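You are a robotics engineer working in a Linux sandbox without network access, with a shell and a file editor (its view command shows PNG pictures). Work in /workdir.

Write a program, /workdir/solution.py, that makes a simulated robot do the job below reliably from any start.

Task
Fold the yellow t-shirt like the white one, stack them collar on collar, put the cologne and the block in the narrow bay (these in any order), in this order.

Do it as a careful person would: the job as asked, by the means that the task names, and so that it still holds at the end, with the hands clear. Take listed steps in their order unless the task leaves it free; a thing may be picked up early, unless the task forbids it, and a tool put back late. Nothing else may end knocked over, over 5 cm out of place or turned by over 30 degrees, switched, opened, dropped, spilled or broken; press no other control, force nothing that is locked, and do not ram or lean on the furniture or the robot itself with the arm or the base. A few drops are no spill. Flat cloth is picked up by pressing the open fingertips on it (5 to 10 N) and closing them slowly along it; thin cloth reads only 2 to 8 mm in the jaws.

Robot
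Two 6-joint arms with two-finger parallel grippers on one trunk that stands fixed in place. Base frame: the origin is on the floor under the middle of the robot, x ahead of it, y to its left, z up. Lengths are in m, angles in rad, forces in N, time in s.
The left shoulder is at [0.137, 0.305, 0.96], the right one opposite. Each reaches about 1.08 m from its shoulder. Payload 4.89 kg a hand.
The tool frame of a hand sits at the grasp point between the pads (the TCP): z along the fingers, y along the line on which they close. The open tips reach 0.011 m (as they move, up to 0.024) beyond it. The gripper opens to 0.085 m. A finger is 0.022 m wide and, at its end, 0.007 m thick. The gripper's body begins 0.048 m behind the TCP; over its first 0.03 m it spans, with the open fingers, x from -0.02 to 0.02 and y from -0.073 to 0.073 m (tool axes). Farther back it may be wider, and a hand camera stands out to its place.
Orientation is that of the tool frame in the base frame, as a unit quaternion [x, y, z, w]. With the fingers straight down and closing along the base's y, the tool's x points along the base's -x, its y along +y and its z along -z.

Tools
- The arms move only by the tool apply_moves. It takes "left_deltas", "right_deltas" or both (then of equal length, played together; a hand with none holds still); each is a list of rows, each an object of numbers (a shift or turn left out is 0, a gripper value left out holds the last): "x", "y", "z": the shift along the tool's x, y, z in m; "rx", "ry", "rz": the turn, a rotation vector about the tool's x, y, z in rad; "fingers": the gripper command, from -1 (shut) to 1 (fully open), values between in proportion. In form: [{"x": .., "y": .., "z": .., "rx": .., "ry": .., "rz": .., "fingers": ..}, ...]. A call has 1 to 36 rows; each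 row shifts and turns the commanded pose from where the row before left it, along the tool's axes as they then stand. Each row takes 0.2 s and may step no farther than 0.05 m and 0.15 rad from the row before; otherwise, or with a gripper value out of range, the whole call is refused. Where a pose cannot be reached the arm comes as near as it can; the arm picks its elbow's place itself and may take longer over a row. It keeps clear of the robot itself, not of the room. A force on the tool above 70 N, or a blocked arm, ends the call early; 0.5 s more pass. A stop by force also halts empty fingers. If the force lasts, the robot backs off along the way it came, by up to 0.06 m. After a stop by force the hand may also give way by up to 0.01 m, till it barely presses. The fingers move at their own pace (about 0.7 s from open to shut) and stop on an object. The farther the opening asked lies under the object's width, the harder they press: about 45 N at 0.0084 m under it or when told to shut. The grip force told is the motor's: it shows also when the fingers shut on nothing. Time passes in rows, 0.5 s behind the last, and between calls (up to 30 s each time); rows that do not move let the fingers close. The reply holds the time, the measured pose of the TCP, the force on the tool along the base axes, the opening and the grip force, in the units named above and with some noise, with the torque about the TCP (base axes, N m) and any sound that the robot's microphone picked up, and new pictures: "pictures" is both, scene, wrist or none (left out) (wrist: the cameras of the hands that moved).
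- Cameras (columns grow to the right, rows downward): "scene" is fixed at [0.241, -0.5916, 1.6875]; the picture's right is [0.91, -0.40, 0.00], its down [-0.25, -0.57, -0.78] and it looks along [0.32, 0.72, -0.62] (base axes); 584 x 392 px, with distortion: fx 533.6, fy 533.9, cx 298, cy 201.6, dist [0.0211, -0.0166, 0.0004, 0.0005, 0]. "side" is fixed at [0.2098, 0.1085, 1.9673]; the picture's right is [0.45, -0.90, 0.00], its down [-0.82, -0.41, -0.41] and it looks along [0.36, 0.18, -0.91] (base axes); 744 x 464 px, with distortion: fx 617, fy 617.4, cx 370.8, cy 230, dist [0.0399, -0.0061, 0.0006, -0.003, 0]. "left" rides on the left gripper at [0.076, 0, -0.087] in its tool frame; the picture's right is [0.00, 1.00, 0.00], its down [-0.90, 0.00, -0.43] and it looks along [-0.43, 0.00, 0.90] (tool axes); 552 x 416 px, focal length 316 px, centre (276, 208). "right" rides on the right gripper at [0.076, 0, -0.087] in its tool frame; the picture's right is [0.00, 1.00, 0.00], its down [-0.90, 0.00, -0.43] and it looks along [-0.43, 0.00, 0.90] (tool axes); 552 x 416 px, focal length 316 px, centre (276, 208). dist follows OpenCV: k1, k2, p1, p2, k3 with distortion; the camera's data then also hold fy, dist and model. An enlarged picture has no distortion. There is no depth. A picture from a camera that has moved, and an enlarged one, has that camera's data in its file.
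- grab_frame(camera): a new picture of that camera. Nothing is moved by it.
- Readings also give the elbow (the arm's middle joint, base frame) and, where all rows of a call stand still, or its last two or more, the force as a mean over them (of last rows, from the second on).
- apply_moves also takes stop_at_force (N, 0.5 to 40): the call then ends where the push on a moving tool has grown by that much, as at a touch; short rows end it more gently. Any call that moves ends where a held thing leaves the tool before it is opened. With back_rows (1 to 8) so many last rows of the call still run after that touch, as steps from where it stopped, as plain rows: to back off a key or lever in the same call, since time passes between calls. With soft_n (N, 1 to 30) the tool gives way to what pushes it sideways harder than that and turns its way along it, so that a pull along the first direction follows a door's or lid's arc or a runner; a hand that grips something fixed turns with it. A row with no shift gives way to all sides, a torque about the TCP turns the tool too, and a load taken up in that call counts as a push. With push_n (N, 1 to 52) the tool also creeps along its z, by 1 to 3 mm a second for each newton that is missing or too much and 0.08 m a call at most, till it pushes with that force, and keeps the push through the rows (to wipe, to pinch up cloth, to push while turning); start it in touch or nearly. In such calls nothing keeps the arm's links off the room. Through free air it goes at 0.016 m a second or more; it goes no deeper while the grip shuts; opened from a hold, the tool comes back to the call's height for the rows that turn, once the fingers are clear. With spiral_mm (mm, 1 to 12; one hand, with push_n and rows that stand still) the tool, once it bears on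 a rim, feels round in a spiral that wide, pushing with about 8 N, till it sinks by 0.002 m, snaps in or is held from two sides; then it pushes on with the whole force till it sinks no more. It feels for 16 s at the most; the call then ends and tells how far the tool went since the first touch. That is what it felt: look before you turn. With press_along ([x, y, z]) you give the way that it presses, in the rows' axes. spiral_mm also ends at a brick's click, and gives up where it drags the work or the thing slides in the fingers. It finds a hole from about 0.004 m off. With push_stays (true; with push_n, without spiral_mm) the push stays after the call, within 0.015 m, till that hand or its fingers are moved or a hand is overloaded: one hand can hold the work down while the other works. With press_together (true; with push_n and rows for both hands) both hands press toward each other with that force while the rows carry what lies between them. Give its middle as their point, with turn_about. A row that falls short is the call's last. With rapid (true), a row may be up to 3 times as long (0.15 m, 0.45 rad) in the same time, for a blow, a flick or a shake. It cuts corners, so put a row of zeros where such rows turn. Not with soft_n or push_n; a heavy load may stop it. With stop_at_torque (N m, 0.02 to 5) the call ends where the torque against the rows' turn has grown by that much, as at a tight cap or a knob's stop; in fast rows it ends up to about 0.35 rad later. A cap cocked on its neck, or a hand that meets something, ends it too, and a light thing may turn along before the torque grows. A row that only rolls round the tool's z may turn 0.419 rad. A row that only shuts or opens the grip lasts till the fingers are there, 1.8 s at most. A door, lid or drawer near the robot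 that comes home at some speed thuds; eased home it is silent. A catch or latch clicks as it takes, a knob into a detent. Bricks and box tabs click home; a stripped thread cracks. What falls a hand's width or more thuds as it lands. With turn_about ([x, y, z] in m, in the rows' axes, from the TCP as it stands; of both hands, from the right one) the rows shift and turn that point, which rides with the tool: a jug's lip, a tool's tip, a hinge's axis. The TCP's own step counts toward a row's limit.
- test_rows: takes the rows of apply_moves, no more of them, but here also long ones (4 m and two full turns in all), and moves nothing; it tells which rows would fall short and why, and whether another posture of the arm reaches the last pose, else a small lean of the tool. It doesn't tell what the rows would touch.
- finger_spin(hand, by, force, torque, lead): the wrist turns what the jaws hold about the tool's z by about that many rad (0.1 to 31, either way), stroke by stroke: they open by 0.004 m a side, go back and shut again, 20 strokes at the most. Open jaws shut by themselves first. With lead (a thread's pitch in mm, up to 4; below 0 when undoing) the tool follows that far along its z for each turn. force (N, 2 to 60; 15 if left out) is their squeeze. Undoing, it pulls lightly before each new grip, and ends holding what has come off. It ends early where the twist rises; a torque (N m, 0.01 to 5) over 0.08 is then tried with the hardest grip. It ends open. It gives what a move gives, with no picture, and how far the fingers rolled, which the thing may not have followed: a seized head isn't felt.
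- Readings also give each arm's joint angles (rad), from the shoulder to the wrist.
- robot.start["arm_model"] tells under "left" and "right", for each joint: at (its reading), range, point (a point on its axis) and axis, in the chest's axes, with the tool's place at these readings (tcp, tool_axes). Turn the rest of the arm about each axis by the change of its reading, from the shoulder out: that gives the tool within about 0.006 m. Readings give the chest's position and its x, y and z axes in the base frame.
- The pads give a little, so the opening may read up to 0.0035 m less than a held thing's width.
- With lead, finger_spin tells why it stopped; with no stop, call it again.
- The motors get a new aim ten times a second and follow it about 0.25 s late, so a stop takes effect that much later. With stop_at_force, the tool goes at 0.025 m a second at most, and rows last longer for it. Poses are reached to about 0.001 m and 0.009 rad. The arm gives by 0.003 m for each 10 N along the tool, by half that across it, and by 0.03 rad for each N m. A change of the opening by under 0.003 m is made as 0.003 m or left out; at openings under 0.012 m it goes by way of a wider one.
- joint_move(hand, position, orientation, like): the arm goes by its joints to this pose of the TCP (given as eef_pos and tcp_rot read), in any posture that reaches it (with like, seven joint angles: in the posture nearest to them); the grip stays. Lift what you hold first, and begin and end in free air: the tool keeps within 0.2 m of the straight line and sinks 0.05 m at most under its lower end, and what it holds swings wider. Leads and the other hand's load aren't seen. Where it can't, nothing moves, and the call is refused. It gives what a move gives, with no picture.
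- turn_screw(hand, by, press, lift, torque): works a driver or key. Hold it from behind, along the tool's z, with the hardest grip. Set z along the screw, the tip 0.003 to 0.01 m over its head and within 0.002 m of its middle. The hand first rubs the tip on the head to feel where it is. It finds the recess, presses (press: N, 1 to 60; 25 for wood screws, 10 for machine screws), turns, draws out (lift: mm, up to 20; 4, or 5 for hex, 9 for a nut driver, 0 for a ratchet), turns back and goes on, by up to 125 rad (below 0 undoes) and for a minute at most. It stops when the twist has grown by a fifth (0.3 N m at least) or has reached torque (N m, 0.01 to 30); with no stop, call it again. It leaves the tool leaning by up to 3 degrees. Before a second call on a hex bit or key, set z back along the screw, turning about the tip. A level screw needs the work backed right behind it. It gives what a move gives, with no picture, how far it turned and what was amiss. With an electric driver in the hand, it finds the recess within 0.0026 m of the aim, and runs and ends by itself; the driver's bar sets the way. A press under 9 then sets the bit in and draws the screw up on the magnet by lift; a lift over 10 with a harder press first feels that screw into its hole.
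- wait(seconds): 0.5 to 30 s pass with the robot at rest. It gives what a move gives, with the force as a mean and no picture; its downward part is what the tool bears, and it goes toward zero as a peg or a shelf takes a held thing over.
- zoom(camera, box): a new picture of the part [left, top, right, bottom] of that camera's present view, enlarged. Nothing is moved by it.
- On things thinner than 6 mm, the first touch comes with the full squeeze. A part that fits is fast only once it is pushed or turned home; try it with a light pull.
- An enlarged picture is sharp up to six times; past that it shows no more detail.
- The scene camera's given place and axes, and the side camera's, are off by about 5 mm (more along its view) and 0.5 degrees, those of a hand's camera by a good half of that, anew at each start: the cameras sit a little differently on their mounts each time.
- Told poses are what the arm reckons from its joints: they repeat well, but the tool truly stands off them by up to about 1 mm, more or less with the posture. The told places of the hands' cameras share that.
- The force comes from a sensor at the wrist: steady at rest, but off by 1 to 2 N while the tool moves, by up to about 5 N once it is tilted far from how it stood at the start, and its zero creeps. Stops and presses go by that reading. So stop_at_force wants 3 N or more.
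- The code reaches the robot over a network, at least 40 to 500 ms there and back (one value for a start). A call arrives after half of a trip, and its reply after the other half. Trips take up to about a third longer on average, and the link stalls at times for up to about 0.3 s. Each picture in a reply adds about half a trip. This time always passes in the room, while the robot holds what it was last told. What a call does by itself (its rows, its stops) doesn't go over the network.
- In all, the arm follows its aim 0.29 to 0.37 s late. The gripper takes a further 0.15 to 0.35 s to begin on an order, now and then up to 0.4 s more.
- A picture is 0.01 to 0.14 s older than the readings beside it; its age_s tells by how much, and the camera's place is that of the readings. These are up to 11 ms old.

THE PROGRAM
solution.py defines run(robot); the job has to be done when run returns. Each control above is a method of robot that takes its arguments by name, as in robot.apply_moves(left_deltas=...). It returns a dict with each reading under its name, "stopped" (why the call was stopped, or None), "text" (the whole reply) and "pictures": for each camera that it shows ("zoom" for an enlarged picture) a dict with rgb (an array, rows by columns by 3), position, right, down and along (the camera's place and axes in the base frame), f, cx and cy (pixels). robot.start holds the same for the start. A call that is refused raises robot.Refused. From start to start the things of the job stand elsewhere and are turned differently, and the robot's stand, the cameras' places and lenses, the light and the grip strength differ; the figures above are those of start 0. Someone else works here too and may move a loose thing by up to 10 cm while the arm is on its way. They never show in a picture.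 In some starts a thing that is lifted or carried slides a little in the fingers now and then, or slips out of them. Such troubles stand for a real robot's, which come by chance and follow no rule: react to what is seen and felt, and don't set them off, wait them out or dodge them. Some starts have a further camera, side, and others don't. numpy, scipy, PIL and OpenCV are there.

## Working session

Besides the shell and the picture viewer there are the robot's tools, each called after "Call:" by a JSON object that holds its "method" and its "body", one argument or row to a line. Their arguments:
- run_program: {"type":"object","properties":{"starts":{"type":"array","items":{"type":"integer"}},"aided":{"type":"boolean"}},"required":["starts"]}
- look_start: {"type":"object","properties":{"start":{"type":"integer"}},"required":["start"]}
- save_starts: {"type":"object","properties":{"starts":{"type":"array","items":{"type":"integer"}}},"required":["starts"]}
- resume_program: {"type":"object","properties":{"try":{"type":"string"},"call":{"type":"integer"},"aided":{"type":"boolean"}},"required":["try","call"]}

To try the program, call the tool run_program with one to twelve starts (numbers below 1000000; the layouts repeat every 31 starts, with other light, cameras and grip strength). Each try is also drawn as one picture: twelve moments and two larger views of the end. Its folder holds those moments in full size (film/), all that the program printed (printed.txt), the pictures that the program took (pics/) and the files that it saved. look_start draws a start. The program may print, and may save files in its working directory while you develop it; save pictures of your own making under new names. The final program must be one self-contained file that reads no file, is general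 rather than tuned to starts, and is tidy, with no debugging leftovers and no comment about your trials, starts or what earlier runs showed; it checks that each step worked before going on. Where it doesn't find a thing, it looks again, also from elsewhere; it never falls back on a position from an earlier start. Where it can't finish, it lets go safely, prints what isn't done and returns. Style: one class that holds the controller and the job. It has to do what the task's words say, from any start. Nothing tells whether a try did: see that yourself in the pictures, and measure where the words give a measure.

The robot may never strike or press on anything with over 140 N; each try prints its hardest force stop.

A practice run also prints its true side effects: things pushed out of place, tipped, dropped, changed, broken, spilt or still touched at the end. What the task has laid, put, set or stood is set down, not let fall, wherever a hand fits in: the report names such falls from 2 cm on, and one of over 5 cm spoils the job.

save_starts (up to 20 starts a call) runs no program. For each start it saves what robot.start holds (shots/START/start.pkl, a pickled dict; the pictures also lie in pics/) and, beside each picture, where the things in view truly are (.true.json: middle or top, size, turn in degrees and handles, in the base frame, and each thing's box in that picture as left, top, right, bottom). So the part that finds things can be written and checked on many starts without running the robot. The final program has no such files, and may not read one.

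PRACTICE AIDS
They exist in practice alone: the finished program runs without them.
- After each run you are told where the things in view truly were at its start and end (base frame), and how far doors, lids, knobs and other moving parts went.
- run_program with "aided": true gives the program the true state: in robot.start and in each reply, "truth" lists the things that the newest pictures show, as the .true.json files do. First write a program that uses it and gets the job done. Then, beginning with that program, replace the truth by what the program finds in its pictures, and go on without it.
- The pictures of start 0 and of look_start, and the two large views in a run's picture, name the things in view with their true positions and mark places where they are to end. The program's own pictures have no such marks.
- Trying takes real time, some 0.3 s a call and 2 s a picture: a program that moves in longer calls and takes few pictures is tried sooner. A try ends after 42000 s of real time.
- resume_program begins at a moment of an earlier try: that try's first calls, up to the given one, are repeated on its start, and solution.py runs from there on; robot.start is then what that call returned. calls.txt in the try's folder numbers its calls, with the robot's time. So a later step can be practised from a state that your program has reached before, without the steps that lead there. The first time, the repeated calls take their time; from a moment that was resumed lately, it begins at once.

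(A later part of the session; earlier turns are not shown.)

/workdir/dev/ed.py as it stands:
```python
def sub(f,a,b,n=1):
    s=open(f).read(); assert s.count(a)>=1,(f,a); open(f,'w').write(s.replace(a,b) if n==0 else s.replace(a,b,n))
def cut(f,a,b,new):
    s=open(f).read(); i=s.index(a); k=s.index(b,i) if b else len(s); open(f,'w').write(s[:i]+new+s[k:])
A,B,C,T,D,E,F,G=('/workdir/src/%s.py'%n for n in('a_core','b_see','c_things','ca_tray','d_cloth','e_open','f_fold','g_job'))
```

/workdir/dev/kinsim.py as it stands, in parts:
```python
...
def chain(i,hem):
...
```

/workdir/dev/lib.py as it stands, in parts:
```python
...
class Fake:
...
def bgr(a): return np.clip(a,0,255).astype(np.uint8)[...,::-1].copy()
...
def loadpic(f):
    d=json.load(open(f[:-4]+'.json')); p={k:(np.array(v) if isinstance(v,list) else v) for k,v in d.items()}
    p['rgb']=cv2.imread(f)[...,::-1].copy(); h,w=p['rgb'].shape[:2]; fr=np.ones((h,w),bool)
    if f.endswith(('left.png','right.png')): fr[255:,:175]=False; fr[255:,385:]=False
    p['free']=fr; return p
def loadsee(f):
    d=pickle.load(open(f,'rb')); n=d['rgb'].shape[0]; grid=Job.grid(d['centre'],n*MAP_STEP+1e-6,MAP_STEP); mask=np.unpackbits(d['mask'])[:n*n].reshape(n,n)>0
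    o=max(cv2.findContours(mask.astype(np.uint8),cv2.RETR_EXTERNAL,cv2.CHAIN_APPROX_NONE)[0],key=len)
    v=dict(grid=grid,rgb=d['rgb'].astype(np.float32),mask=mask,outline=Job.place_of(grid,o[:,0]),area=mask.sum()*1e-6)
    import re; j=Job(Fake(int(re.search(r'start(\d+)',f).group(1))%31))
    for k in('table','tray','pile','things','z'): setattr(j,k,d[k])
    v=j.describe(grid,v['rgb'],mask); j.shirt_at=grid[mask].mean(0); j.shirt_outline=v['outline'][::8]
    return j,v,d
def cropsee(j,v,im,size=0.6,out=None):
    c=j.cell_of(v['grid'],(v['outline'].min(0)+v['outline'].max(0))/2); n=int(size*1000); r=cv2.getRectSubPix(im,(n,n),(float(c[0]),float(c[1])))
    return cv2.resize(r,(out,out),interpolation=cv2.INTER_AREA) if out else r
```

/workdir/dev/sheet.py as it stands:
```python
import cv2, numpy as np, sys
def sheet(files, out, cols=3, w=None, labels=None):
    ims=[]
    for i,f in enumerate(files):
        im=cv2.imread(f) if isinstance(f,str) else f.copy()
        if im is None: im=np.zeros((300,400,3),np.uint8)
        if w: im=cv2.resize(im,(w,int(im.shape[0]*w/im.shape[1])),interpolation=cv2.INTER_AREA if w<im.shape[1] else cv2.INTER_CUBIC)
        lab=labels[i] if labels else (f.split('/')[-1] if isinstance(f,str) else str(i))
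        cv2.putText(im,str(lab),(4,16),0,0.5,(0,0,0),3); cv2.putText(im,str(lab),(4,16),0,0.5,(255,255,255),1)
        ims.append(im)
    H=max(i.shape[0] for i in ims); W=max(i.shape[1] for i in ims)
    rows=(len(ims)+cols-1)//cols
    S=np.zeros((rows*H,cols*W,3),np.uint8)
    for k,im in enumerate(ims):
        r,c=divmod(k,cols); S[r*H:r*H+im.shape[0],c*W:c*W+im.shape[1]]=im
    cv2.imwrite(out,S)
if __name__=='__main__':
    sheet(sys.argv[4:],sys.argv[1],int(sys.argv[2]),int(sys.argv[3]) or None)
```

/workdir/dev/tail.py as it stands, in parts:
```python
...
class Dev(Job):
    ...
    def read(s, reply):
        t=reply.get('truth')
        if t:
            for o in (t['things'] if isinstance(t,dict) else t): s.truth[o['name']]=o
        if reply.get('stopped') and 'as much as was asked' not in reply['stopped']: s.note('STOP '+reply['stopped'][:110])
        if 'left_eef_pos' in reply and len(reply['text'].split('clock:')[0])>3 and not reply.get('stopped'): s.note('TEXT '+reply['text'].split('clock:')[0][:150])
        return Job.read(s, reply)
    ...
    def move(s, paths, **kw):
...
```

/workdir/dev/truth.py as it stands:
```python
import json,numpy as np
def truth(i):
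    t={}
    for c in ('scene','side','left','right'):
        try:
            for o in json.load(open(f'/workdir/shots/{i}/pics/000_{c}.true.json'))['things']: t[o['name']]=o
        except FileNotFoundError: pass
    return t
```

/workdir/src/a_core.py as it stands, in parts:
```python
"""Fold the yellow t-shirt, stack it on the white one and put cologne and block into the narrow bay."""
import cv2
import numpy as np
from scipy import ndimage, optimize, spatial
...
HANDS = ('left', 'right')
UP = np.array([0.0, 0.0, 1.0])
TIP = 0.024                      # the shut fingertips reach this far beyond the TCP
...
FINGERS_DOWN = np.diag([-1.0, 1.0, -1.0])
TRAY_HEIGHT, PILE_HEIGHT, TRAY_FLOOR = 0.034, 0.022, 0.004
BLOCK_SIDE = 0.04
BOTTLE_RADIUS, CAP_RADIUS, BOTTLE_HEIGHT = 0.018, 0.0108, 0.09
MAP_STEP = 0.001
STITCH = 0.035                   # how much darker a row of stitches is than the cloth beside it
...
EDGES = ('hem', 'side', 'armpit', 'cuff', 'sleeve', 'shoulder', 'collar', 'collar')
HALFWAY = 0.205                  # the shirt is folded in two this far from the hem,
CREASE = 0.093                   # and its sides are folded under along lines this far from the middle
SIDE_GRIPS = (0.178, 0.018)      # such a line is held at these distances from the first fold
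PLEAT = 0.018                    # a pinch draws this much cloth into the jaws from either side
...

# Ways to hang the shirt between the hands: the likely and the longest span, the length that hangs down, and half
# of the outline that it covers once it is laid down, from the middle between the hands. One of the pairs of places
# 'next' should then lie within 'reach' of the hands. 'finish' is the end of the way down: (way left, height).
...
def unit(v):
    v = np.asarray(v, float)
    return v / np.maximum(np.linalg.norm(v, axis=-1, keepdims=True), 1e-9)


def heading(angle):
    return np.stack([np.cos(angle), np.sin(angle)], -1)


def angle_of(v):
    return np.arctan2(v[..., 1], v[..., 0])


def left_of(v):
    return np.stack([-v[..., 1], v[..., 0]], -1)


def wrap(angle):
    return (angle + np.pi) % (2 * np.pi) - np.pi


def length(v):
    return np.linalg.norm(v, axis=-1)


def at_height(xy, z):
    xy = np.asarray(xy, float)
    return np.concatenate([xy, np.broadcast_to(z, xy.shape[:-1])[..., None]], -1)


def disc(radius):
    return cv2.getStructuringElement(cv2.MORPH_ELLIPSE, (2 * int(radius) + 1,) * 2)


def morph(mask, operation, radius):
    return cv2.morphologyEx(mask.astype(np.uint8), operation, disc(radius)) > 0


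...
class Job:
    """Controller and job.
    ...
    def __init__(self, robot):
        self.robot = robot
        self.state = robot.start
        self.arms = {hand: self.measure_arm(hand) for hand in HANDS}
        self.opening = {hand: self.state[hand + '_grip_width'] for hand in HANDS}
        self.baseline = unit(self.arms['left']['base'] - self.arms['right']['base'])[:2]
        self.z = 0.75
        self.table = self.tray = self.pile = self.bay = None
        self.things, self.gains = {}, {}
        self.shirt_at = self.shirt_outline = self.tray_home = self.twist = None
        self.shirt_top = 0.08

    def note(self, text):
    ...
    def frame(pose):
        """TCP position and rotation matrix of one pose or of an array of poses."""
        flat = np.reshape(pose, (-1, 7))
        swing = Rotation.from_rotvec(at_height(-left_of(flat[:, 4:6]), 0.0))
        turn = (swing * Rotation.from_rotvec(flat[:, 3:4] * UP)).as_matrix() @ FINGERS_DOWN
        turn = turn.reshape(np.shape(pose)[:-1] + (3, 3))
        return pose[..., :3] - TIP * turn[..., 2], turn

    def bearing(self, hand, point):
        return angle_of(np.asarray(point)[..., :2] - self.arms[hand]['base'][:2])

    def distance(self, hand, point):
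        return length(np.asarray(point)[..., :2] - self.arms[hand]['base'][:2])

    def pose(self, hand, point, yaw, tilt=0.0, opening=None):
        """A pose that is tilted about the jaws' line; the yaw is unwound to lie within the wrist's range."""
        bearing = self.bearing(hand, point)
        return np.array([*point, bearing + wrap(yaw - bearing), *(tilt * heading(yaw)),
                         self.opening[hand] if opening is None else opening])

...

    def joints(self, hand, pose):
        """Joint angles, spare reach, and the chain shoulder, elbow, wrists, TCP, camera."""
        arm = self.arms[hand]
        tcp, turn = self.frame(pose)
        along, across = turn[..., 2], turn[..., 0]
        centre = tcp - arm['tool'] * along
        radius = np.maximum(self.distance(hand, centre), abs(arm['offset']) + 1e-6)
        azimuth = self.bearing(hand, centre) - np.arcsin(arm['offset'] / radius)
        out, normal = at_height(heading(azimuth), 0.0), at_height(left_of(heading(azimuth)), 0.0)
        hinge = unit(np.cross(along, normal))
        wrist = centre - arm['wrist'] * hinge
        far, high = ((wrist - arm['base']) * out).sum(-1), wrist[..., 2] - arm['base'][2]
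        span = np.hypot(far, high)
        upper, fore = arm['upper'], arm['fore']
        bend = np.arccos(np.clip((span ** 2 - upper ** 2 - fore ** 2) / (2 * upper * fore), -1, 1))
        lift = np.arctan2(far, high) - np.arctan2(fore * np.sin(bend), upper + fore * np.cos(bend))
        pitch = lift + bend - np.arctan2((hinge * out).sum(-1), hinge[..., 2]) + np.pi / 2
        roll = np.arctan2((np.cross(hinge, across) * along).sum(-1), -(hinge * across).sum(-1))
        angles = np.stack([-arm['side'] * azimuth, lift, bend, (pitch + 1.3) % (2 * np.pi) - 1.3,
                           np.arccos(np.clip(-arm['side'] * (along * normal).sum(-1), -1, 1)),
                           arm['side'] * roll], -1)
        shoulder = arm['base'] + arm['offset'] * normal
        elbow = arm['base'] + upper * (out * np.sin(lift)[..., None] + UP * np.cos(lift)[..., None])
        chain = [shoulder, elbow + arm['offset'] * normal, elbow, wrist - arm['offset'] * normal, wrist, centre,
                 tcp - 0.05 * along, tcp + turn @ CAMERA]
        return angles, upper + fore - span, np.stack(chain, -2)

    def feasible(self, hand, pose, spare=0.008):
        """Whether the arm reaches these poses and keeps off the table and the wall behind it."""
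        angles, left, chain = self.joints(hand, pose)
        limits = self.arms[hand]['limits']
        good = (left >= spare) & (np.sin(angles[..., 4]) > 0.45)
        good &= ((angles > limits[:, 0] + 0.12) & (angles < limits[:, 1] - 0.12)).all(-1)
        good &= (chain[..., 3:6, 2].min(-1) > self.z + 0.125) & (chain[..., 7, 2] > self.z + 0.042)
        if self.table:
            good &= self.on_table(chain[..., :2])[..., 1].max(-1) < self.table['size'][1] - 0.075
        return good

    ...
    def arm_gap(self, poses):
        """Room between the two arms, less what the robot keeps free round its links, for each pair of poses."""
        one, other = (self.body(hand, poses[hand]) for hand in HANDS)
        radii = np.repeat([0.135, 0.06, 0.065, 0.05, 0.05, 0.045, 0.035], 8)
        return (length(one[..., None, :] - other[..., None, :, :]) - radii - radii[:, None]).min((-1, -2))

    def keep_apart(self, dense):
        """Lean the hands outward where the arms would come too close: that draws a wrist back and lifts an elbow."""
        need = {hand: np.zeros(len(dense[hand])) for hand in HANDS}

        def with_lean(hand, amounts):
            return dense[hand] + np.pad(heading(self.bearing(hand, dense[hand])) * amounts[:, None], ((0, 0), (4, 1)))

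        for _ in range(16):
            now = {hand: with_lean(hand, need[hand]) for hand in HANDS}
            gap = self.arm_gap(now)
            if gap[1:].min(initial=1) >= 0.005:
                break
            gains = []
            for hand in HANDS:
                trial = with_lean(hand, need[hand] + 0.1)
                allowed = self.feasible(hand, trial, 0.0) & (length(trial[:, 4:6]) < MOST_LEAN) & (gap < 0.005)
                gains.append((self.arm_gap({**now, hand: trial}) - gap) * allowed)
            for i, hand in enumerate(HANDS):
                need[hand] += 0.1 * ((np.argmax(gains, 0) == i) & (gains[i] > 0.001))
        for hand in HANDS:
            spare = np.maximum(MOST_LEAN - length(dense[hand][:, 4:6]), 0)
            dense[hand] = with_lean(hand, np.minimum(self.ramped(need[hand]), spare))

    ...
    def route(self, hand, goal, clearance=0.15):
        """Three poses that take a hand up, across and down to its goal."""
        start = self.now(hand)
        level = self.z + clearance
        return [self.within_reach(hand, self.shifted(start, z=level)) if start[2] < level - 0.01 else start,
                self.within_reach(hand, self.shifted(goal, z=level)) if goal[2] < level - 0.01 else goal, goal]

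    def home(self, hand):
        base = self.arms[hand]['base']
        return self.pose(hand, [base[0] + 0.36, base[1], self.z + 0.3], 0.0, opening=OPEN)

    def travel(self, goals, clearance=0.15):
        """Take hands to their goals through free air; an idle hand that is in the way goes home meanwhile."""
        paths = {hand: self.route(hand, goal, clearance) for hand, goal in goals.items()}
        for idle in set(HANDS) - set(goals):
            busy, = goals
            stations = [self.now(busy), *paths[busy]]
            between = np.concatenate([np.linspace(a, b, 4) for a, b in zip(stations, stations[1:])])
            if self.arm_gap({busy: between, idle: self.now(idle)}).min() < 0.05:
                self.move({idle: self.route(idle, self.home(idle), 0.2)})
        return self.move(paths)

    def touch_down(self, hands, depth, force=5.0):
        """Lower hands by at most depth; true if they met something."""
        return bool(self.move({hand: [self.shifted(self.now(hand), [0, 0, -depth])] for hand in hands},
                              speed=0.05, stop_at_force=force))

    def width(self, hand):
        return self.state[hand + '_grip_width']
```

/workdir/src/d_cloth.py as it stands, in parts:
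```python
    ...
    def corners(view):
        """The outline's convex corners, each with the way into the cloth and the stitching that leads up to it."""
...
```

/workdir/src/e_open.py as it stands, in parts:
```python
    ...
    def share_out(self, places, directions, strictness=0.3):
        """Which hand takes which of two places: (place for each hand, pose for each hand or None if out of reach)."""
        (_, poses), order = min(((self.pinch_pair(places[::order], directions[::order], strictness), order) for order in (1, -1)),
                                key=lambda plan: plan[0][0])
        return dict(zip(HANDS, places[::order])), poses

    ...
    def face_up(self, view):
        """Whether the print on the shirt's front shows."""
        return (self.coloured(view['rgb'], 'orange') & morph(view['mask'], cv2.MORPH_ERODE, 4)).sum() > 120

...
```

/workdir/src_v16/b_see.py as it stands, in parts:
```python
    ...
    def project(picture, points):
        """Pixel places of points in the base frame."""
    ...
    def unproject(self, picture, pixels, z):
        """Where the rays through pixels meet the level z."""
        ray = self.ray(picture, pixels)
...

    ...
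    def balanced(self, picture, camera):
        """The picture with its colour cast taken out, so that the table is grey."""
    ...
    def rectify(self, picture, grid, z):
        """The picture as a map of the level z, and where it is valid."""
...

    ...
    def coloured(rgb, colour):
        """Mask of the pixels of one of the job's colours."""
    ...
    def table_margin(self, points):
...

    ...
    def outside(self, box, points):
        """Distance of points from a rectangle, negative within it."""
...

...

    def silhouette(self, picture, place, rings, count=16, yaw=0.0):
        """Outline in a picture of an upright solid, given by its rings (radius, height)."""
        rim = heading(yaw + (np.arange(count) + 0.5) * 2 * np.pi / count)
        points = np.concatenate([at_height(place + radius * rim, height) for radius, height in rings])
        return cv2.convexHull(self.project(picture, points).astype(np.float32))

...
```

View /workdir/view/a.png

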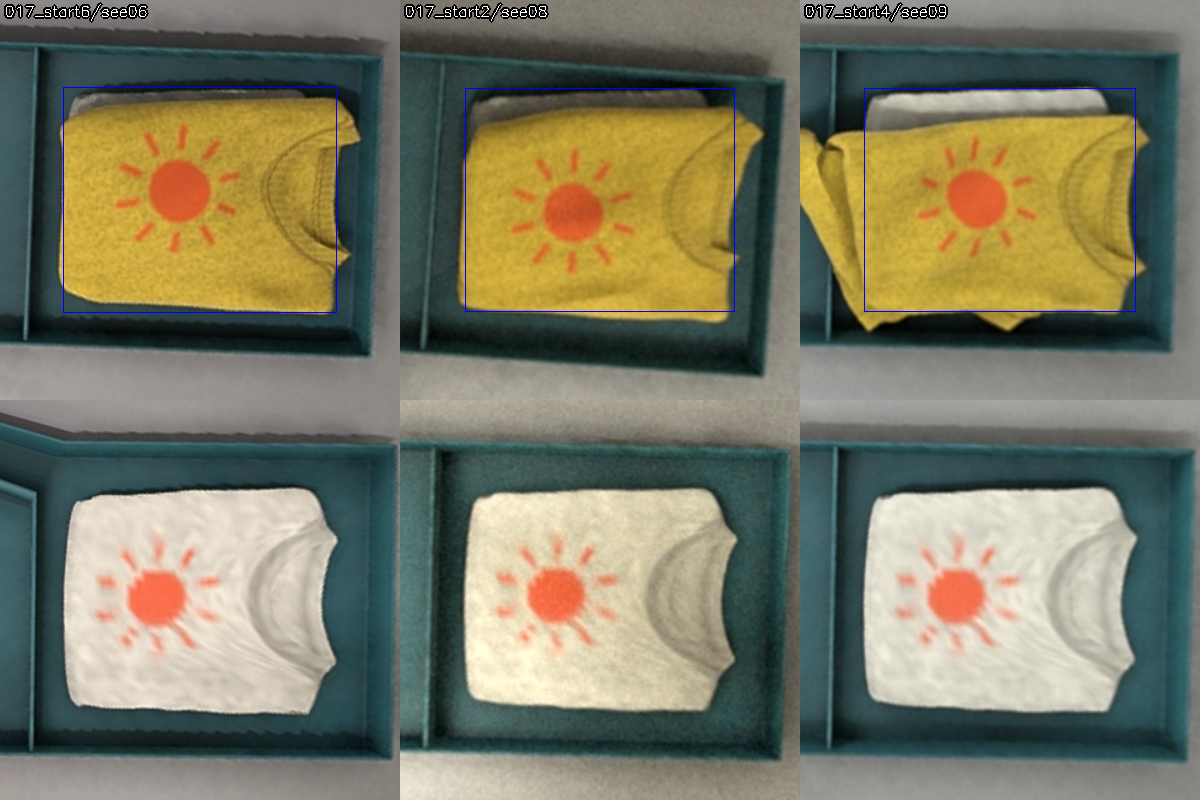

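```bash
cd /workdir/dev; python3 - <<'EOF'
from lib import *
ims=[]
for f in sorted(glob.glob('/workdir/runs/01[57]_start*/see02.pkl')):
    j,v,d=loadsee(f); corners=j.corners(v)
    pair = max(((a, b) for i, a in enumerate(corners) for b in corners[:i]),key=lambda pair: length(pair[0]['point'] - pair[1]['point']) + sum(3 * min(c['stitch'], 0.085) for c in pair))
    P=[c['point']+0.022*c['inward'] for c in pair]; mine,poses=j.share_out(P,[c['edge'] for c in pair])
    lead=j.shirt_at-np.mean(P,0); s=left_of(lead)@unit(mine['left']-mine['right'])
    up=[]
    for n in (3,4):
        try: j2,v2,_=loadsee(f.replace('see02','see0%d'%n)); up.append((j2.face_up(v2),round(v2['area'],3)))
        except Exception: pass
    print(f[14:-10],'%.3f'%s,poses is not None,up[0],[round(c['stitch'],3) for c in pair])
EOF
```

```text
015_start0 -0.027 True (np.False_, np.float64(0.103)) [np.float32(0.135), np.float32(0.139)]
015_start1 -0.028 True (np.False_, np.float64(0.103)) [np.float32(0.111), np.float32(0.112)]
015_start15 0.028 True (np.True_, np.float64(0.093)) [np.float32(0.096), np.float32(0.137)]
015_start16 0.028 True (np.True_, np.float64(0.091)) [np.float32(0.118), np.float32(0.158)]
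015_start20 -0.027 True (np.False_, np.float64(0.105)) [np.float32(0.123), np.float32(0.116)]
015_start29 0.027 True (np.True_, np.float64(0.091)) [np.float32(0.127), np.float32(0.151)]
015_start3 -0.028 True (np.False_, np.float64(0.102)) [np.float32(0.139), np.float32(0.122)]
015_start4 0.027 True (np.True_, np.float64(0.09)) [np.float32(0.129), np.float32(0.147)]
015_start5 -0.028 True (np.False_, np.float64(0.101)) [np.float32(0.128), np.float32(0.11)]
015_start6 0.028 True (np.True_, np.float64(0.093)) [np.float32(0.12), np.float32(0.177)]
015_start7 -0.027 True (np.False_, np.float64(0.108)) [np.float32(0.133), np.float32(0.158)]
015_start8 -0.028 True (np.False_, np.float64(0.106)) [np.float32(0.118), np.float32(0.124)]
017_start0 -0.027 True (np.True_, np.float64(0.088)) [np.float32(0.129), np.float32(0.133)]
017_start1 -0.028 True (np.False_, np.float64(0.105)) [np.float32(0.11), np.float32(0.114)]
017_start2 -0.026 False (np.False_, np.float64(0.041)) [np.float32(0.125), np.float32(0.141)]
017_start3 -0.028 True (np.True_, np.float64(0.093)) [np.float32(0.126), np.float32(0.12)]
017_start4 0.028 True (np.True_, np.float64(0.091)) [np.float32(0.13), np.float32(0.143)]
017_start6 0.029 True (np.True_, np.float64(0.092)) [np.float32(0.128), np.float32(0.16)]
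```

```bash
cd /workdir/dev; cat > t_crease.py <<'EOF'
from lib import *
ims=[];labs=[]
for a in sys.argv[1:]:
  for f in sorted(glob.glob('/workdir/runs/'+a+'.pkl')):
    j,v,d=loadsee(f); rgb=v['rgb']; red=cv2.GaussianBlur(np.log(np.maximum(rgb[...,0],0)+8),(0,0),1.3)
    bh=cv2.morphologyEx(red,cv2.MORPH_BLACKHAT,disc(9)); inner=morph(v['mask'],cv2.MORPH_ERODE,5)
    im=bgr(rgb*190/np.median(rgb[v['mask']][:,0])); im[(bh>0.13)&inner]=(255,200,0); im[(bh>0.22)&inner]=(255,0,0)
    ims.append(cropsee(j,v,im,0.52,330)); labs.append(f[14:-4])
sheet(ims,'/workdir/view/a.png',4,labels=labs)
EOF
python3 t_crease.py 017_start{6,4,3,0}/see03 015_start6/see05 017_start2/see0[567] 017_start6/see0[456] 015_start29/see06
```

```text
(no output)
```

View /workdir/view/a.png

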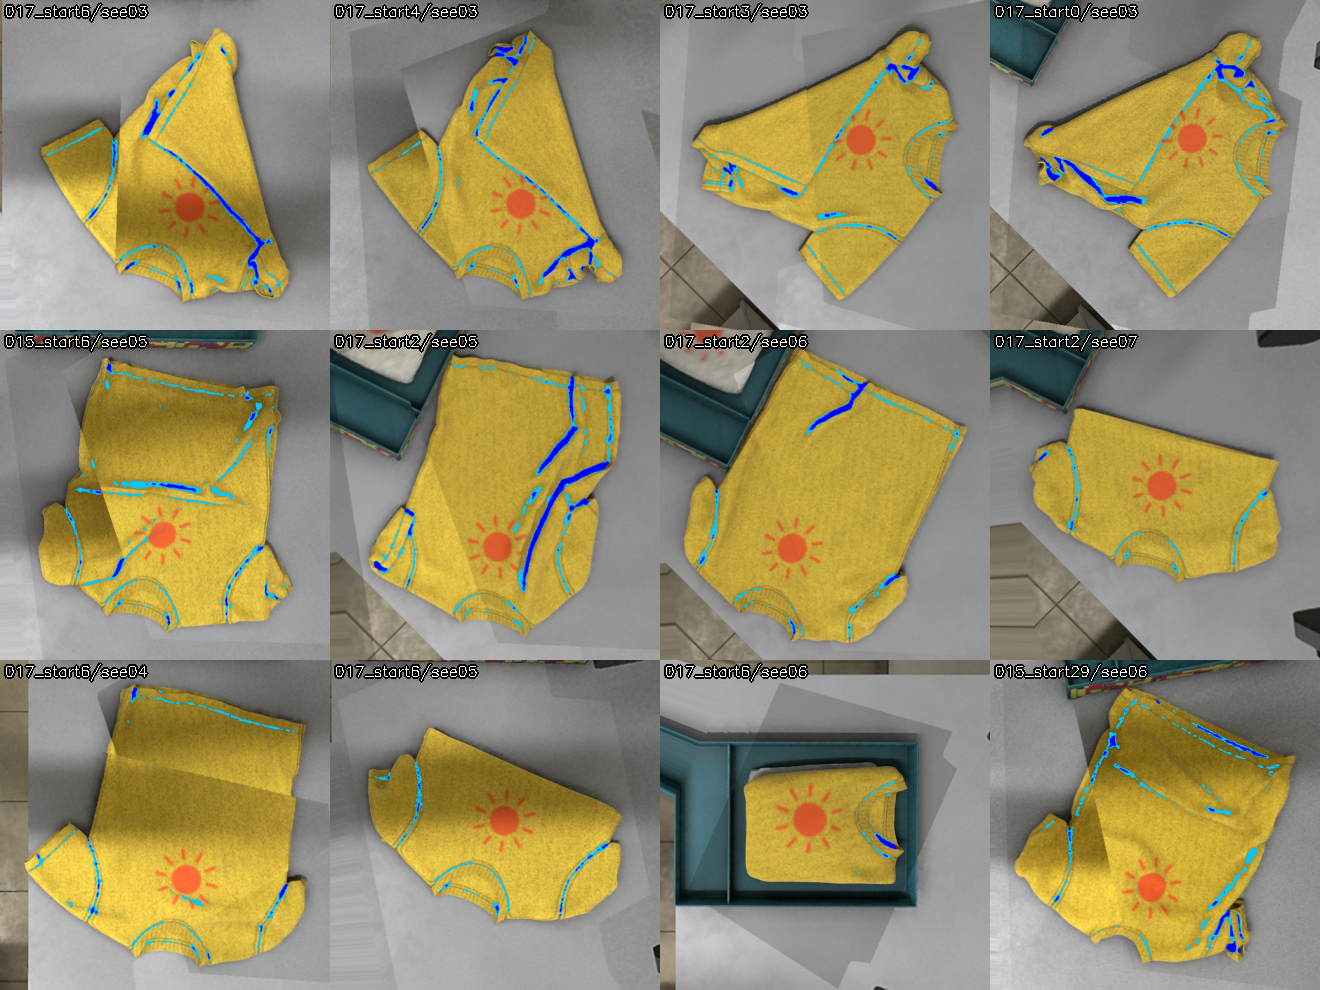

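```bash
cd /workdir; cp -r src src_v17; cat dev/kinsim.py; cat dev/t_c.py | head -40; python3 - <<'EOF'
import sys; sys.path.insert(0,'dev')
from lib import *
j=Job(Fake(1)); j.z=.74
print(j.arms['left']['limits'])
for r in np.arange(.2,.4,.02):
    print(round(r,2),[bool(j.feasible('left',j.pose('left',[.06+r,.42,.756],0.0,t))) for t in (-.5,-.3,0,.3)])
EOF
```

```text
# kinematic stand-in: no cloth; the shirt's frame follows from the hands
from t_room import *
import os; VERB=os.environ.get('V'); SIDES=eval(os.environ.get('SIDES','(1,-1)'))
class KR:
    class Refused(Exception): pass
    def __init__(s,j): s.j=j
    def apply_moves(s,**a):
        j=s.j; st=dict(j.state); st['stopped']=None; st['text']=''
        n=len(next(v for k,v in a.items() if k.endswith('_deltas')))
        for i in range(n):
            for h in HANDS:
                if h+'_deltas' not in a: continue
                r=a[h+'_deltas'][i]; R=Rotation.from_quat(st[h+'_tcp_rot'])
                st[h+'_eef_pos']=np.array(st[h+'_eef_pos'])+R.apply([r.get(k,0) for k in 'xyz'])
                st[h+'_tcp_rot']=(R*Rotation.from_rotvec([r.get(k,0) for k in('rx','ry','rz')])).as_quat()
                if 'fingers' in r: st[h+'_grip_width']=max((r['fingers']+1)/2*OPEN,0.004)
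            j.state=st; P={h:j.now(h) for h in HANDS}
            for h in HANDS:
                ang,left,ch=j.joints(h,P[h]); L=j.arms[h]['limits']
                j.worst['reach']=min(j.worst.get('reach',1),left); j.worst['lim']=min(j.worst.get('lim',1),(ang-L[:,0]).min(),(L[:,1]-ang).min())
                j.worst['wall']=min(j.worst.get('wall',1),j.table['size'][1]-j.on_table(ch[:,:2])[:,1].max()); j.worst['cam']=min(j.worst.get('cam',1),ch[7,2]-j.z)
                j.worst['lean']=max(j.worst.get('lean',0),length(P[h][4:6])); j.worst['clr']=min(j.worst.get('clr',1),j.clearance(P[h]) if j.now(h)[2]<j.z+0.1 and j.outside(j.tray,P[h][:2])>0 else 1)
            if VERB: print('   ',' '.join('%s %s'%(h[0],np.r_[P[h][:2],P[h][2]-j.z,P[h][3:6]].round(2)) for h in HANDS),'gap %.3f cam %.3f %.3f'%(j.arm_gap(P),*(j.joints(h,P[h])[2][7,2]-j.z for h in HANDS)),j.log[-1:]) if j.arm_gap(P)<-0.005 or min(j.joints(h,P[h])[2][7,2]-j.z for h in HANDS)<0.035 else 0
            j.worst['gap']=min(j.worst.get('gap',1),j.arm_gap(P)); st['clock']+=0.2
        return st
class KJ(Job):
    def note(s,t): s.log.append(t)
    def touch_down(s,hands,depth,force=5):
        s.move({h:[s.shifted(s.now(h),[0,0,-0.008])] for h in hands}); return True
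    def move(s,paths,**k):
        if k.get('stop_at_force')==3.0:
            d=s.now('left')[:2]-s.now('right')[:2]; e=(s.want+0.012-length(d))/2*unit(d)
            paths={'left':[s.shifted(s.now('left'),e)],'right':[s.shifted(s.now('right'),-e)]}
        return Job.move(s,paths,**k)
    def pinch(s,poses,*a):
        s.pinched=poses; return Job.pinch(s,poses,*a)
    def plan_lay(s,hold,*a,**k):
        s.plan=Job.plan_lay(s,hold,*a,**k); s.want=hold['span']; return s.plan
    def find_tray(s,*a): pass
    def slide_tray(s,c,t):
        s.slid='tray %.2f %.0f'%(length(c-s.tray['centre']),np.degrees(t)); Job.slide_tray(s,c,t); s.drawn.append(s.corners_of(s.tray))
    def take_hold(s,p,*a):
        r=Job.take_hold(s,p,*a); s.want=getattr(s,'fix',0) or s.want; return r
    def drag(s,place,goal,*a): s.dragged=goal-place
    def synth(s,origin,a0,shape='flat'):
        A=np.array([a0,left_of(a0)]); P=np.concatenate([SHAPES[shape][0],SHAPES[shape][0][::-1]*[1,-1]])@A+origin
        g=s.grid(P.mean(0),0.9,MAP_STEP); m=np.zeros(g.shape[:2],np.uint8); cv2.fillPoly(m,[np.round(s.cell_of(g,P)).astype(np.int32)],1)
        v=s.describe(g,np.zeros(g.shape[:2]+(3,),np.float32),m>0); s.shirt_at=g[m>0].mean(0); s.shirt_outline=v['outline'][::4]
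        w=s.worst; s.worst={}; h=s.nearer_hand(s.shirt_at); s.travel({k:s.view_pose(k,s.shirt_at,0.52) if k==h else s.home(k) for k in HANDS},0.1)
        s.drawn.append(P); return v,dict(origin=origin,axes=A)
    def mid(s): return (s.plan['left'][1]+s.plan['right'][1])/2
def make(i):
    j,t=setup(i); j.__class__=KJ; j.robot=KR(j); j.worst={}; j.log=[]; j.drawn=[]; j.dragged=None; j.travel({h:j.home(h) for h in HANDS}); return j,t
def kind(j):
    a=np.degrees(angle_of(j.table['axes'][0])); return 'A' if j.nearer_hand(j.table['corner']+j.table['size']/2@j.table['axes'])=='left' else ('C' if abs(abs(a)-90)<20 else 'B')
def rep(j,name,axis=None):
    w=j.worst; bad=''.join(' %s=%.3f'%(k,w[k]) for k,l in(('reach',-0.001),('lim',0.03),('wall',0.06),('cam',0.035),('gap',-0.005),('clr',0.0)) if k in w and w[k]<l)
    sk='' if axis is None else ' skew '+'/'.join('%.0f'%np.degrees(np.arcsin(min(1,abs(heading(p[3])@axis)))) for p in j.pinched.values())
    j.worst={}; return '%s%s%s'%(name,sk,bad)
def chain(i,hem):
    out=[]; drawn=[]
    for side in SIDES:
        j,t=make(i); K=kind(j); j.slid=''; j.fix=0; t0=time.time()
        if hasattr(j,'make_room'):
            j.synth(np.array([9.,9]),np.array([1.,0])) if 0 else None; j.shirt_at=np.array(t['yellow t-shirt']['centre'][:2]); j.shirt_outline=j.shirt_at+0.115*heading(np.arange(40)*np.pi/20); j.make_room(); out.append(rep(j,j.slid)); j.slid=''
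        p=j.plan_lay(SHOULDER_HOLD,side); out.append('\n     S2%+d %.0f'%(side,1000*p['slack'])); v,F=j.synth(j.mid()-0.38*p['along'],p['along'])
        if hem is not None:
            ok=j.hang_by_hem(v,F); out.append(rep(j,'H %s'%('%.0f'%(1000*j.plan['slack']) if ok else 'DRAG')))
            if not ok: continue
            v,F=j.synth(j.mid()+0.015*j.plan['along'],-j.plan['along'])
        if not j.fold_in_half(v,F): out.append('L DRAG %s'%j.dragged); continue
        out.append(rep(j,'L %.0f'%(1000*j.plan['slack']),F['axes'][0]))
        a0=-j.plan['along']; v,F=j.synth(j.mid()-(HALFWAY+PLEAT)*a0,a0,'halved')
        if not j.fold_onto_pile(v,F): out.append('W DRAG %s'%j.dragged); continue
        out.append(rep(j,'W '+j.slid,F['axes'][1]))
        if j.tray_home: j.slide_tray(j.tray_home['centre'],wrap(angle_of(j.tray_home['along'])-angle_of(j.tray['along']))); j.drawn.pop(); out.append(rep(j,'back'))
        out.append('%.0fs'%(time.time()-t0))
    print(i,K,' | '.join(out),flush=True)
    g=j.grid([0.65,0.2],1.4,0.003); im=np.full(g.shape[:2]+(3,),30,np.uint8)
    im[(j.distance('left',g)<1.05)&(j.distance('right',g)<1.05)&(j.table_margin(g)>0)]=(70,70,70)
    poly(j,im,g,tablepts(j.table),(200,200,200)); poly(j,im,g,boxpts(j.tray),(200,200,0))
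    for P,c in zip(j.drawn[::-1],[(255,255,255),(0,255,0),(0,255,255),(255,0,255),(255,0,0)]): poly(j,im,g,P,c)
    return im[:,30:400]
if __name__=='__main__':
    hem={'n':None,'f':True,'s':False}[sys.argv[1]]; I=list(map(int,sys.argv[2:]))
    sheet([chain(i,hem) for i in I],'/workdir/view/a.png',5,labels=[str(i) for i in I])
from lib import *
for f in sys.argv[1:]:
    j,v,d=loadsee(f); C=j.corners(v)
    pair = max(((a, b) for i, a in enumerate(C) for b in C[:i]),key=lambda pair: length(pair[0]['point'] - pair[1]['point']) + sum(min(c['stitch'], 0.08) for c in pair))
    mine,poses=j.share_out([c['point'] + 0.022 * c['inward'] for c in pair], [c['edge'] for c in pair])
    print(f[-18:-10],[int(c['stitch']*1000) for c in C],[int(c['stitch']*1000) for c in pair],mine['left'],mine['right'],[None if p is None else p[3:6] for p in poses.values()], '%.2f'%j.arm_gap(poses) if all(p is not None for p in poses.values()) else '')
[[-2.967  2.967]
 [-1.658  1.955]
 [ 0.035  2.862]
 [-1.152  4.765]
 [-2.967  2.967]
 [-3.054  3.054]]
0.2 [True, True, False, False]
0.22 [True, True, False, False]
0.24 [True, True, False, False]
0.26 [True, True, False, False]
0.28 [True, True, False, False]
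0.3 [True, True, True, False]
0.32 [True, True, True, False]
0.34 [True, True, True, False]
0.36 [True, True, True, False]
0.38 [True, True, True, True]
```

```bash
cd /workdir/dev; python3 - <<'EOF'
from ed import *
# ---------------- core
sub(A,"""TRAY_HEIGHT, PILE_HEIGHT, TRAY_FLOOR = 0.034, 0.022, 0.004
BLOCK_SIDE = 0.04
BOTTLE_RADIUS, CAP_RADIUS, BOTTLE_HEIGHT = 0.018, 0.0108, 0.09
""","""TRAY_HEIGHT, TRAY_FLOOR, PILE_HEIGHT, STACK_HEIGHT = 0.034, 0.004, 0.022, 0.07
BLOCK_SIDE = 0.04
BOTTLE_RADIUS, BOTTLE_MIDDLE, BOTTLE_HEIGHT = 0.018, 0.033, 0.09
BOTTLE = [(BOTTLE_RADIUS, 0.002), (BOTTLE_RADIUS, 0.056), (0.014, 0.065), (0.0108, 0.068)]     # rings: (radius, height)
CAP = [BOTTLE[-1], (BOTTLE[-1][0], BOTTLE_HEIGHT)]
MOST_MOVES = 32                  # so many times the shirt is handled before the job is given up
""")
sub(A,"""HALFWAY = 0.205  ""","""PRINT = np.array([0.292, 0.0])   # the middle of the print on the front
HALFWAY = 0.215  """)
sub(A,"SIDE_GRIPS = (0.178, 0.018) ","SIDE_GRIPS = (0.152, 0.018) ")
sub(A,"""
# Ways to hang""","""LEVELS = dict(flat=0.006, halved=0.016, folded=0.04)     # heights over the table at which these shapes are mapped

# Ways to hang""")
sub(A,"""        self.shirt_at = self.shirt_outline = self.tray_home = self.twist = None
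        self.shirt_top = 0.08
""","""        self.shirt_at = self.shirt_outline = self.twist = None
        self.tray_home = self.tray_aside = None
        self.shape = 'flat'
""")
cut(A,"    def pose(self, hand, point","    def joints(",'''    def neutral(self, hand, point):
        """The yaw at which the wrist is in the middle of its range."""
        return self.bearing(hand, point) - np.arcsin(self.arms[hand]['offset'] / np.maximum(self.distance(hand, point), 0.2))

    def pose(self, hand, point, yaw, tilt=0.0, opening=None):
        """A pose that is tilted about the jaws' line; the yaw is unwound to lie within the wrist's range."""
        middle = self.neutral(hand, point)
        return np.array([*point, middle + wrap(yaw - middle), *(tilt * heading(yaw)),
                         self.opening[hand] if opening is None else opening])

    def now(self, hand):
        """The measured pose of a hand."""
        turn = Rotation.from_quat(self.state[hand + '_tcp_rot'])
        along = turn.apply(UP)
        lean = unit(along[:2]) * np.arccos(np.clip(-along[2], -1, 1))
        facing = (Rotation.from_rotvec(at_height(left_of(lean), 0.0)) * turn).apply([-1.0, 0, 0])
        point = np.array(self.state[hand + '_eef_pos']) + TIP * along
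        rolled = self.neutral(hand, point) + self.arms[hand]['side'] * self.state[hand + '_joint angles'][-1]
        return np.array([*point, rolled + wrap(angle_of(facing) - rolled), *lean, self.opening[hand]])

''')
sub(A,"""        good &= (chain[..., 3:6, 2]""","""        good &= abs(pose[..., 3] - self.neutral(hand, pose) - self.arms[hand]['side'] * angles[..., 5]) < 2.0
        good &= (chain[..., 3:6, 2]""")
sub(A,"""    def keep_apart(""",'''    def passes_idle(self, hand, poses):
        """Whether one arm keeps clear of the other one's home."""
        idle = other_than(hand)
        return self.arm_gap({hand: poses, idle: self.home(idle)}) > 0.01

    def keep_apart(''')
sub(A,"""def disc(radius):""",'''def other_than(hand):
    return HANDS[1 - HANDS.index(hand)]


def disc(radius):''')
cut(A,"    def travel(","    def touch_down",'''    def travel(self, goals, clearance=0.15):
        """Take empty hands to their goals through free air, if need be by way of home; true if they got there."""
        for direct in (True, False):
            paths = {hand: self.route(hand, goal, clearance) for hand, goal in goals.items()}
            for idle in set(HANDS) - set(goals):
                busy, = goals
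                stations = [self.now(busy), *paths[busy]]
                between = np.concatenate([np.linspace(a, b, 4) for a, b in zip(stations, stations[1:])])
                if self.arm_gap({busy: between, idle: self.now(idle)}).min() < 0.05:
                    self.go_home([idle])
            if not self.move(paths):
                return True
            if direct:
                self.go_home(HANDS)
        return False

    def go_home(self, hands):
        """Take hands home, one by one; an arm that is stuck on the straight way goes by its joints."""
        for hand in sorted(hands, key=lambda hand: self.distance(hand, self.now(hand))):
            if self.move({hand: self.route(hand, self.home(hand), 0.2)}):
                tcp, turn = self.frame(self.home(hand))
                with contextlib.suppress(self.robot.Refused):
                    self.read(self.robot.joint_move(hand=hand, position=tcp.tolist(),
                                                    orientation=Rotation.from_matrix(turn).as_quat().tolist(),
                                                    like=list(self.robot.start[hand + '_joint angles'])))

''')
sub(A,"import cv2\n","import contextlib\n\nimport cv2\n")

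# ---------------- seeing
cut(B,"    def silhouette(",None,'''    def silhouette(self, picture, base, rings, axis=UP, count=16, yaw=0.0):
        """Outline in a picture of a solid that is given by its rings (radius, distance from the base)."""
        sideways = np.eye(3)[:2] if axis[2] else np.array([np.cross(axis, UP), UP])
        rim = heading(yaw + (np.arange(count) + 0.5) * 2 * np.pi / count) @ sideways
        points = np.concatenate([base + distance * axis + radius * rim for radius, distance in rings])
        return cv2.convexHull(self.project(picture, points).astype(np.float32))

    @staticmethod
    def overlap(one, other):
        """The share of two convex outlines that they have in common."""
        common = cv2.intersectConvexConvex(one, other)[0]
        return common / max(cv2.contourArea(one) + cv2.contourArea(other) - common, 1e-6)

    def match_outline(self, pixels, model, place, yaws):
        """(quality, place, yaw) for which a model's outline best matches that of some pixels."""
        hull, fits = cv2.convexHull(pixels.astype(np.float32)), []
        for start in at_height(np.tile(place, (len(yaws), 1)), yaws):
            simplex = start + np.vstack([np.zeros(3), np.diag([0.006, 0.006, 0.25])])
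            fits.append(optimize.minimize(lambda v: -self.overlap(hull, model(v[:2], v[2])), start, method='Nelder-Mead',
                                          options=dict(initial_simplex=simplex, xatol=3e-3, fatol=2e-3)))
        fit = min(fits, key=lambda fit: fit.fun)
        return -fit.fun, fit.x[:2], fit.x[2]

    def fit_block(self, picture, pixels, z):
        """The cube that best explains red pixels."""
        rings = [((BLOCK_SIDE - 0.002) / 2 ** 0.5, height) for height in (0.001, BLOCK_SIDE)]
        quality, place, yaw = self.match_outline(
            pixels, lambda place, yaw: self.silhouette(picture, at_height(place, z), rings, UP, 4, yaw),
            self.unproject(picture, pixels.mean(0), z + 0.028), [0.0, 0.52, 1.05])
        return dict(quality=quality, place=place, yaw=yaw, lying=False)

    def fit_standing(self, picture, pixels, z):
        """The standing bottle that best explains blue pixels; the label may hide its side."""
        place = self.unproject(picture, pixels.mean(0), z + 0.05)
        for _ in range(3):
            anchor = self.project(picture, at_height(place, z + 0.06))
            half = int(0.075 * picture['f'] / length(at_height(place, z + 0.06) - picture['position']))
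            origin = np.round(anchor) - half
            weights = np.zeros((2 * half + 1,) * 2, np.float32)
            for rings, weight in ((BOTTLE, 1.4), (BOTTLE[1:], 2.0), (CAP, 0.0)):
                outline = self.silhouette(picture, at_height(place, z), rings) - origin
                cv2.fillConvexPoly(weights, np.round(outline * 16).astype(np.int32), weight, shift=4)
            blue = np.zeros_like(weights)
            inside = (pixels - origin)[(abs(pixels - origin - half) <= half).all(1)].astype(int)
            blue[inside[:, 1], inside[:, 0]] = 1
            score = cv2.GaussianBlur(cv2.filter2D(blue, -1, weights, borderType=cv2.BORDER_CONSTANT), (0, 0), 1.0)
            shift = np.array(np.unravel_index(score.argmax(), score.shape))[::-1] - half
            place = self.unproject(picture, anchor + shift, z + 0.06)
        quality = min(1.3 * blue[weights == 2].mean(), 1) * blue[weights > 0].sum() / len(pixels)
        return dict(quality=quality, place=place, yaw=0.0, lying=False)

    def fit_lying(self, picture, pixels, z):
        """The lying bottle that best explains blue pixels; its yaw points to the cap."""
        def model(place, yaw, rings=BOTTLE):
            return self.silhouette(picture, at_height(place - BOTTLE_MIDDLE * heading(yaw), z + BOTTLE_RADIUS), rings,
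                                   at_height(heading(yaw), 0.0))

        def cap_evidence(fit):
            quality, place, yaw = fit
            along, across = np.meshgrid(np.linspace(0.039, 0.053, 8), np.linspace(-0.016, 0.016, 17))
            strip = self.rectify(picture, place + along[..., None] * heading(yaw) + across[..., None] * left_of(heading(yaw)),
                                 z + BOTTLE_RADIUS)[0]
            steps = abs(np.diff(np.log(np.maximum(strip, 0) + 8).mean(1), axis=0)).sum(1)
            return quality + min(steps[:6].max(), steps[-6:].max(), 0.3)

        places = self.unproject(picture, pixels, z + BOTTLE_RADIUS)
        axis = angle_of(np.linalg.eigh(np.cov(places.T))[1][:, 1])
        quality, place, yaw = max((self.match_outline(pixels, model, places.mean(0), [yaw]) for yaw in (axis, axis + np.pi)),
                                  key=cap_evidence)
        return dict(quality=quality, place=place, yaw=yaw, lying=True)

    def fit_cologne(self, picture, pixels, z):
        """The bottle, standing or lying, that best explains blue pixels."""
        standing, lying = self.fit_standing(picture, pixels, z), self.fit_lying(picture, pixels, z)
        upright = self.overlap(cv2.convexHull(pixels.astype(np.float32)), self.silhouette(picture, at_height(standing['place'], z), BOTTLE))
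        return lying if lying['quality'] > max(upright, 0.9 * standing['quality']) else standing

    def fit_thing(self, name, picture):
        """Place and turn of the block or the cologne if a picture shows it well, else None."""
        mask = self.coloured(picture['rgb'], 'red' if name == 'block' else 'blue') & picture['free']
        scale = picture['f'] / (picture['position'][2] - self.z)
        mask = morph(mask, cv2.MORPH_OPEN, scale * 0.0008)
        count, labels = cv2.connectedComponents(morph(mask, cv2.MORPH_DILATE, scale * 0.012).astype(np.uint8))
        labels[~mask] = 0
        fits = []
        for label in 1 + np.argsort(-np.bincount(labels.ravel(), minlength=count)[1:])[:6]:
            pixels = np.argwhere(labels == label)[:, ::-1]
            if not (0.008 * scale) ** 2 < len(pixels) < (0.12 * scale) ** 2:
                continue
            place = self.unproject(picture, pixels.mean(0), self.z + 0.03)
            whole = (pixels.min(0) > 1).all() and (pixels.max(0) < np.array(mask.shape[::-1]) - 2).all()
            if whole and (self.table_margin(place) > -0.02 or self.outside(self.tray, place) < 0):
                z = self.z + TRAY_FLOOR * (self.outside(self.tray, place) < 0)
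                fits.append((self.fit_block if name == 'block' else self.fit_cologne)(picture, pixels, z))
        return max((fit for fit in fits if fit['quality'] > 0.62), key=lambda fit: fit['quality'], default=None)
''')
EOF
cat > t_things.py <<'EOF'
from lib import *
# classification of the cologne in all hand pictures of some runs
import os
for R in sys.argv[1:]:
  for R in sorted(glob.glob('/workdir/runs/'+R)):
    j,v,d=loadsee(R+'/see01.pkl'); j.bay=d['bay']; out=[]
    for f in sorted(glob.glob(R+'/pics/*.png')):
        if not f.endswith(('left.png','right.png')) or '/000_' in f: continue
        p=loadpic(f); p=j.balanced(p,'x'); a=j.fit_thing('cologne',p); b=j.fit_thing('block',p)
        if a: out.append('%s %s%.2f %s%s'%(os.path.basename(f)[:3],'L' if a['lying'] else 'S',a['quality'],(a['place']*1000).astype(int),' y%.0f'%np.degrees(wrap(a['yaw'])) if a['lying'] else ''))
        if b: out.append('B%s'%(b['place']*1000).astype(int))
    print(R[-12:],' | '.join(out))
EOF
time python3 t_things.py 017_start{3,6,2}
```

```text
s/017_start3 002 S0.99 [714 200] | B[426 717] | 011 S0.94 [711 203] | B[858  76] | 014 S1.00 [713 200] | B[856  78] | 031 S0.98 [710 203] | 044 L0.93 [663 674] y106 | B[786 812] | 051 L0.91 [662 677] y107 | B[785 813] | 059 L0.66 [495 863] y-8 | B[786 813] | B[786 813] | 074 L0.90 [662 677] y108 | B[786 814] | B[786 814] | 086 L0.91 [661 677] y107 | B[786 813] | 093 L0.67 [477 881] y-138 | B[786 813] | B[786 814] | 107 L0.63 [475 884] y-149 | B[785 813] | 112 L0.90 [662 677] y108 | B[786 814] | 119 L0.90 [662 677] y108 | B[786 814] | 126 L0.91 [662 677] y108 | B[786 813] | 132 L0.91 [662 677] y108 | B[786 813] | B[786 814] | 144 L0.90 [662 677] y108 | B[786 813] | 161 L0.91 [658 686] y108 | B[784 812]
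s/017_start6 002 S0.98 [ 858 -525] | B[ 900 -612] | B[793 129] | B[792 132] | 014 S1.00 [ 858 -523] | B[ 898 -612] | 016 S0.99 [ 858 -525] | B[ 900 -613] | 020 S0.97 [ 855 -521] | B[ 898 -610] | 033 S0.99 [ 857 -523] | B[ 898 -693] | B[ 898 -693] | 065 S0.98 [ 774 -732] | B[ 897 -693] | B[ 897 -692] | B[797 124] | B[792 134] | B[755  97] | 153 S0.99 [ 775 -731] | B[ 897 -696] | B[ 896 -691]
s/017_start2 002 S0.99 [ 901 -538] | B[1008 -372] | B[635  24] | 013 S1.00 [ 902 -537] | B[1008 -372] | 016 S0.96 [ 901 -538] | B[1010 -371] | 020 S0.99 [ 900 -535] | B[1007 -374] | B[1010 -371] | 047 S0.99 [ 985 -675] | 074 S1.00 [ 985 -674] | B[640  21] | 077 S0.97 [ 985 -673] | 091 S0.99 [ 985 -675] | B[635  14] | B[749 265] | 108 S0.99 [ 984 -675] | 124 S1.00 [ 986 -676] | B[744 266] | B[745 268] | B[744 268] | B[745 268] | B[744 266] | 178 S0.98 [ 986 -671] | B[746 270]
real	0m8.919s
user	0m8.470s
sys	0m0.307s
```

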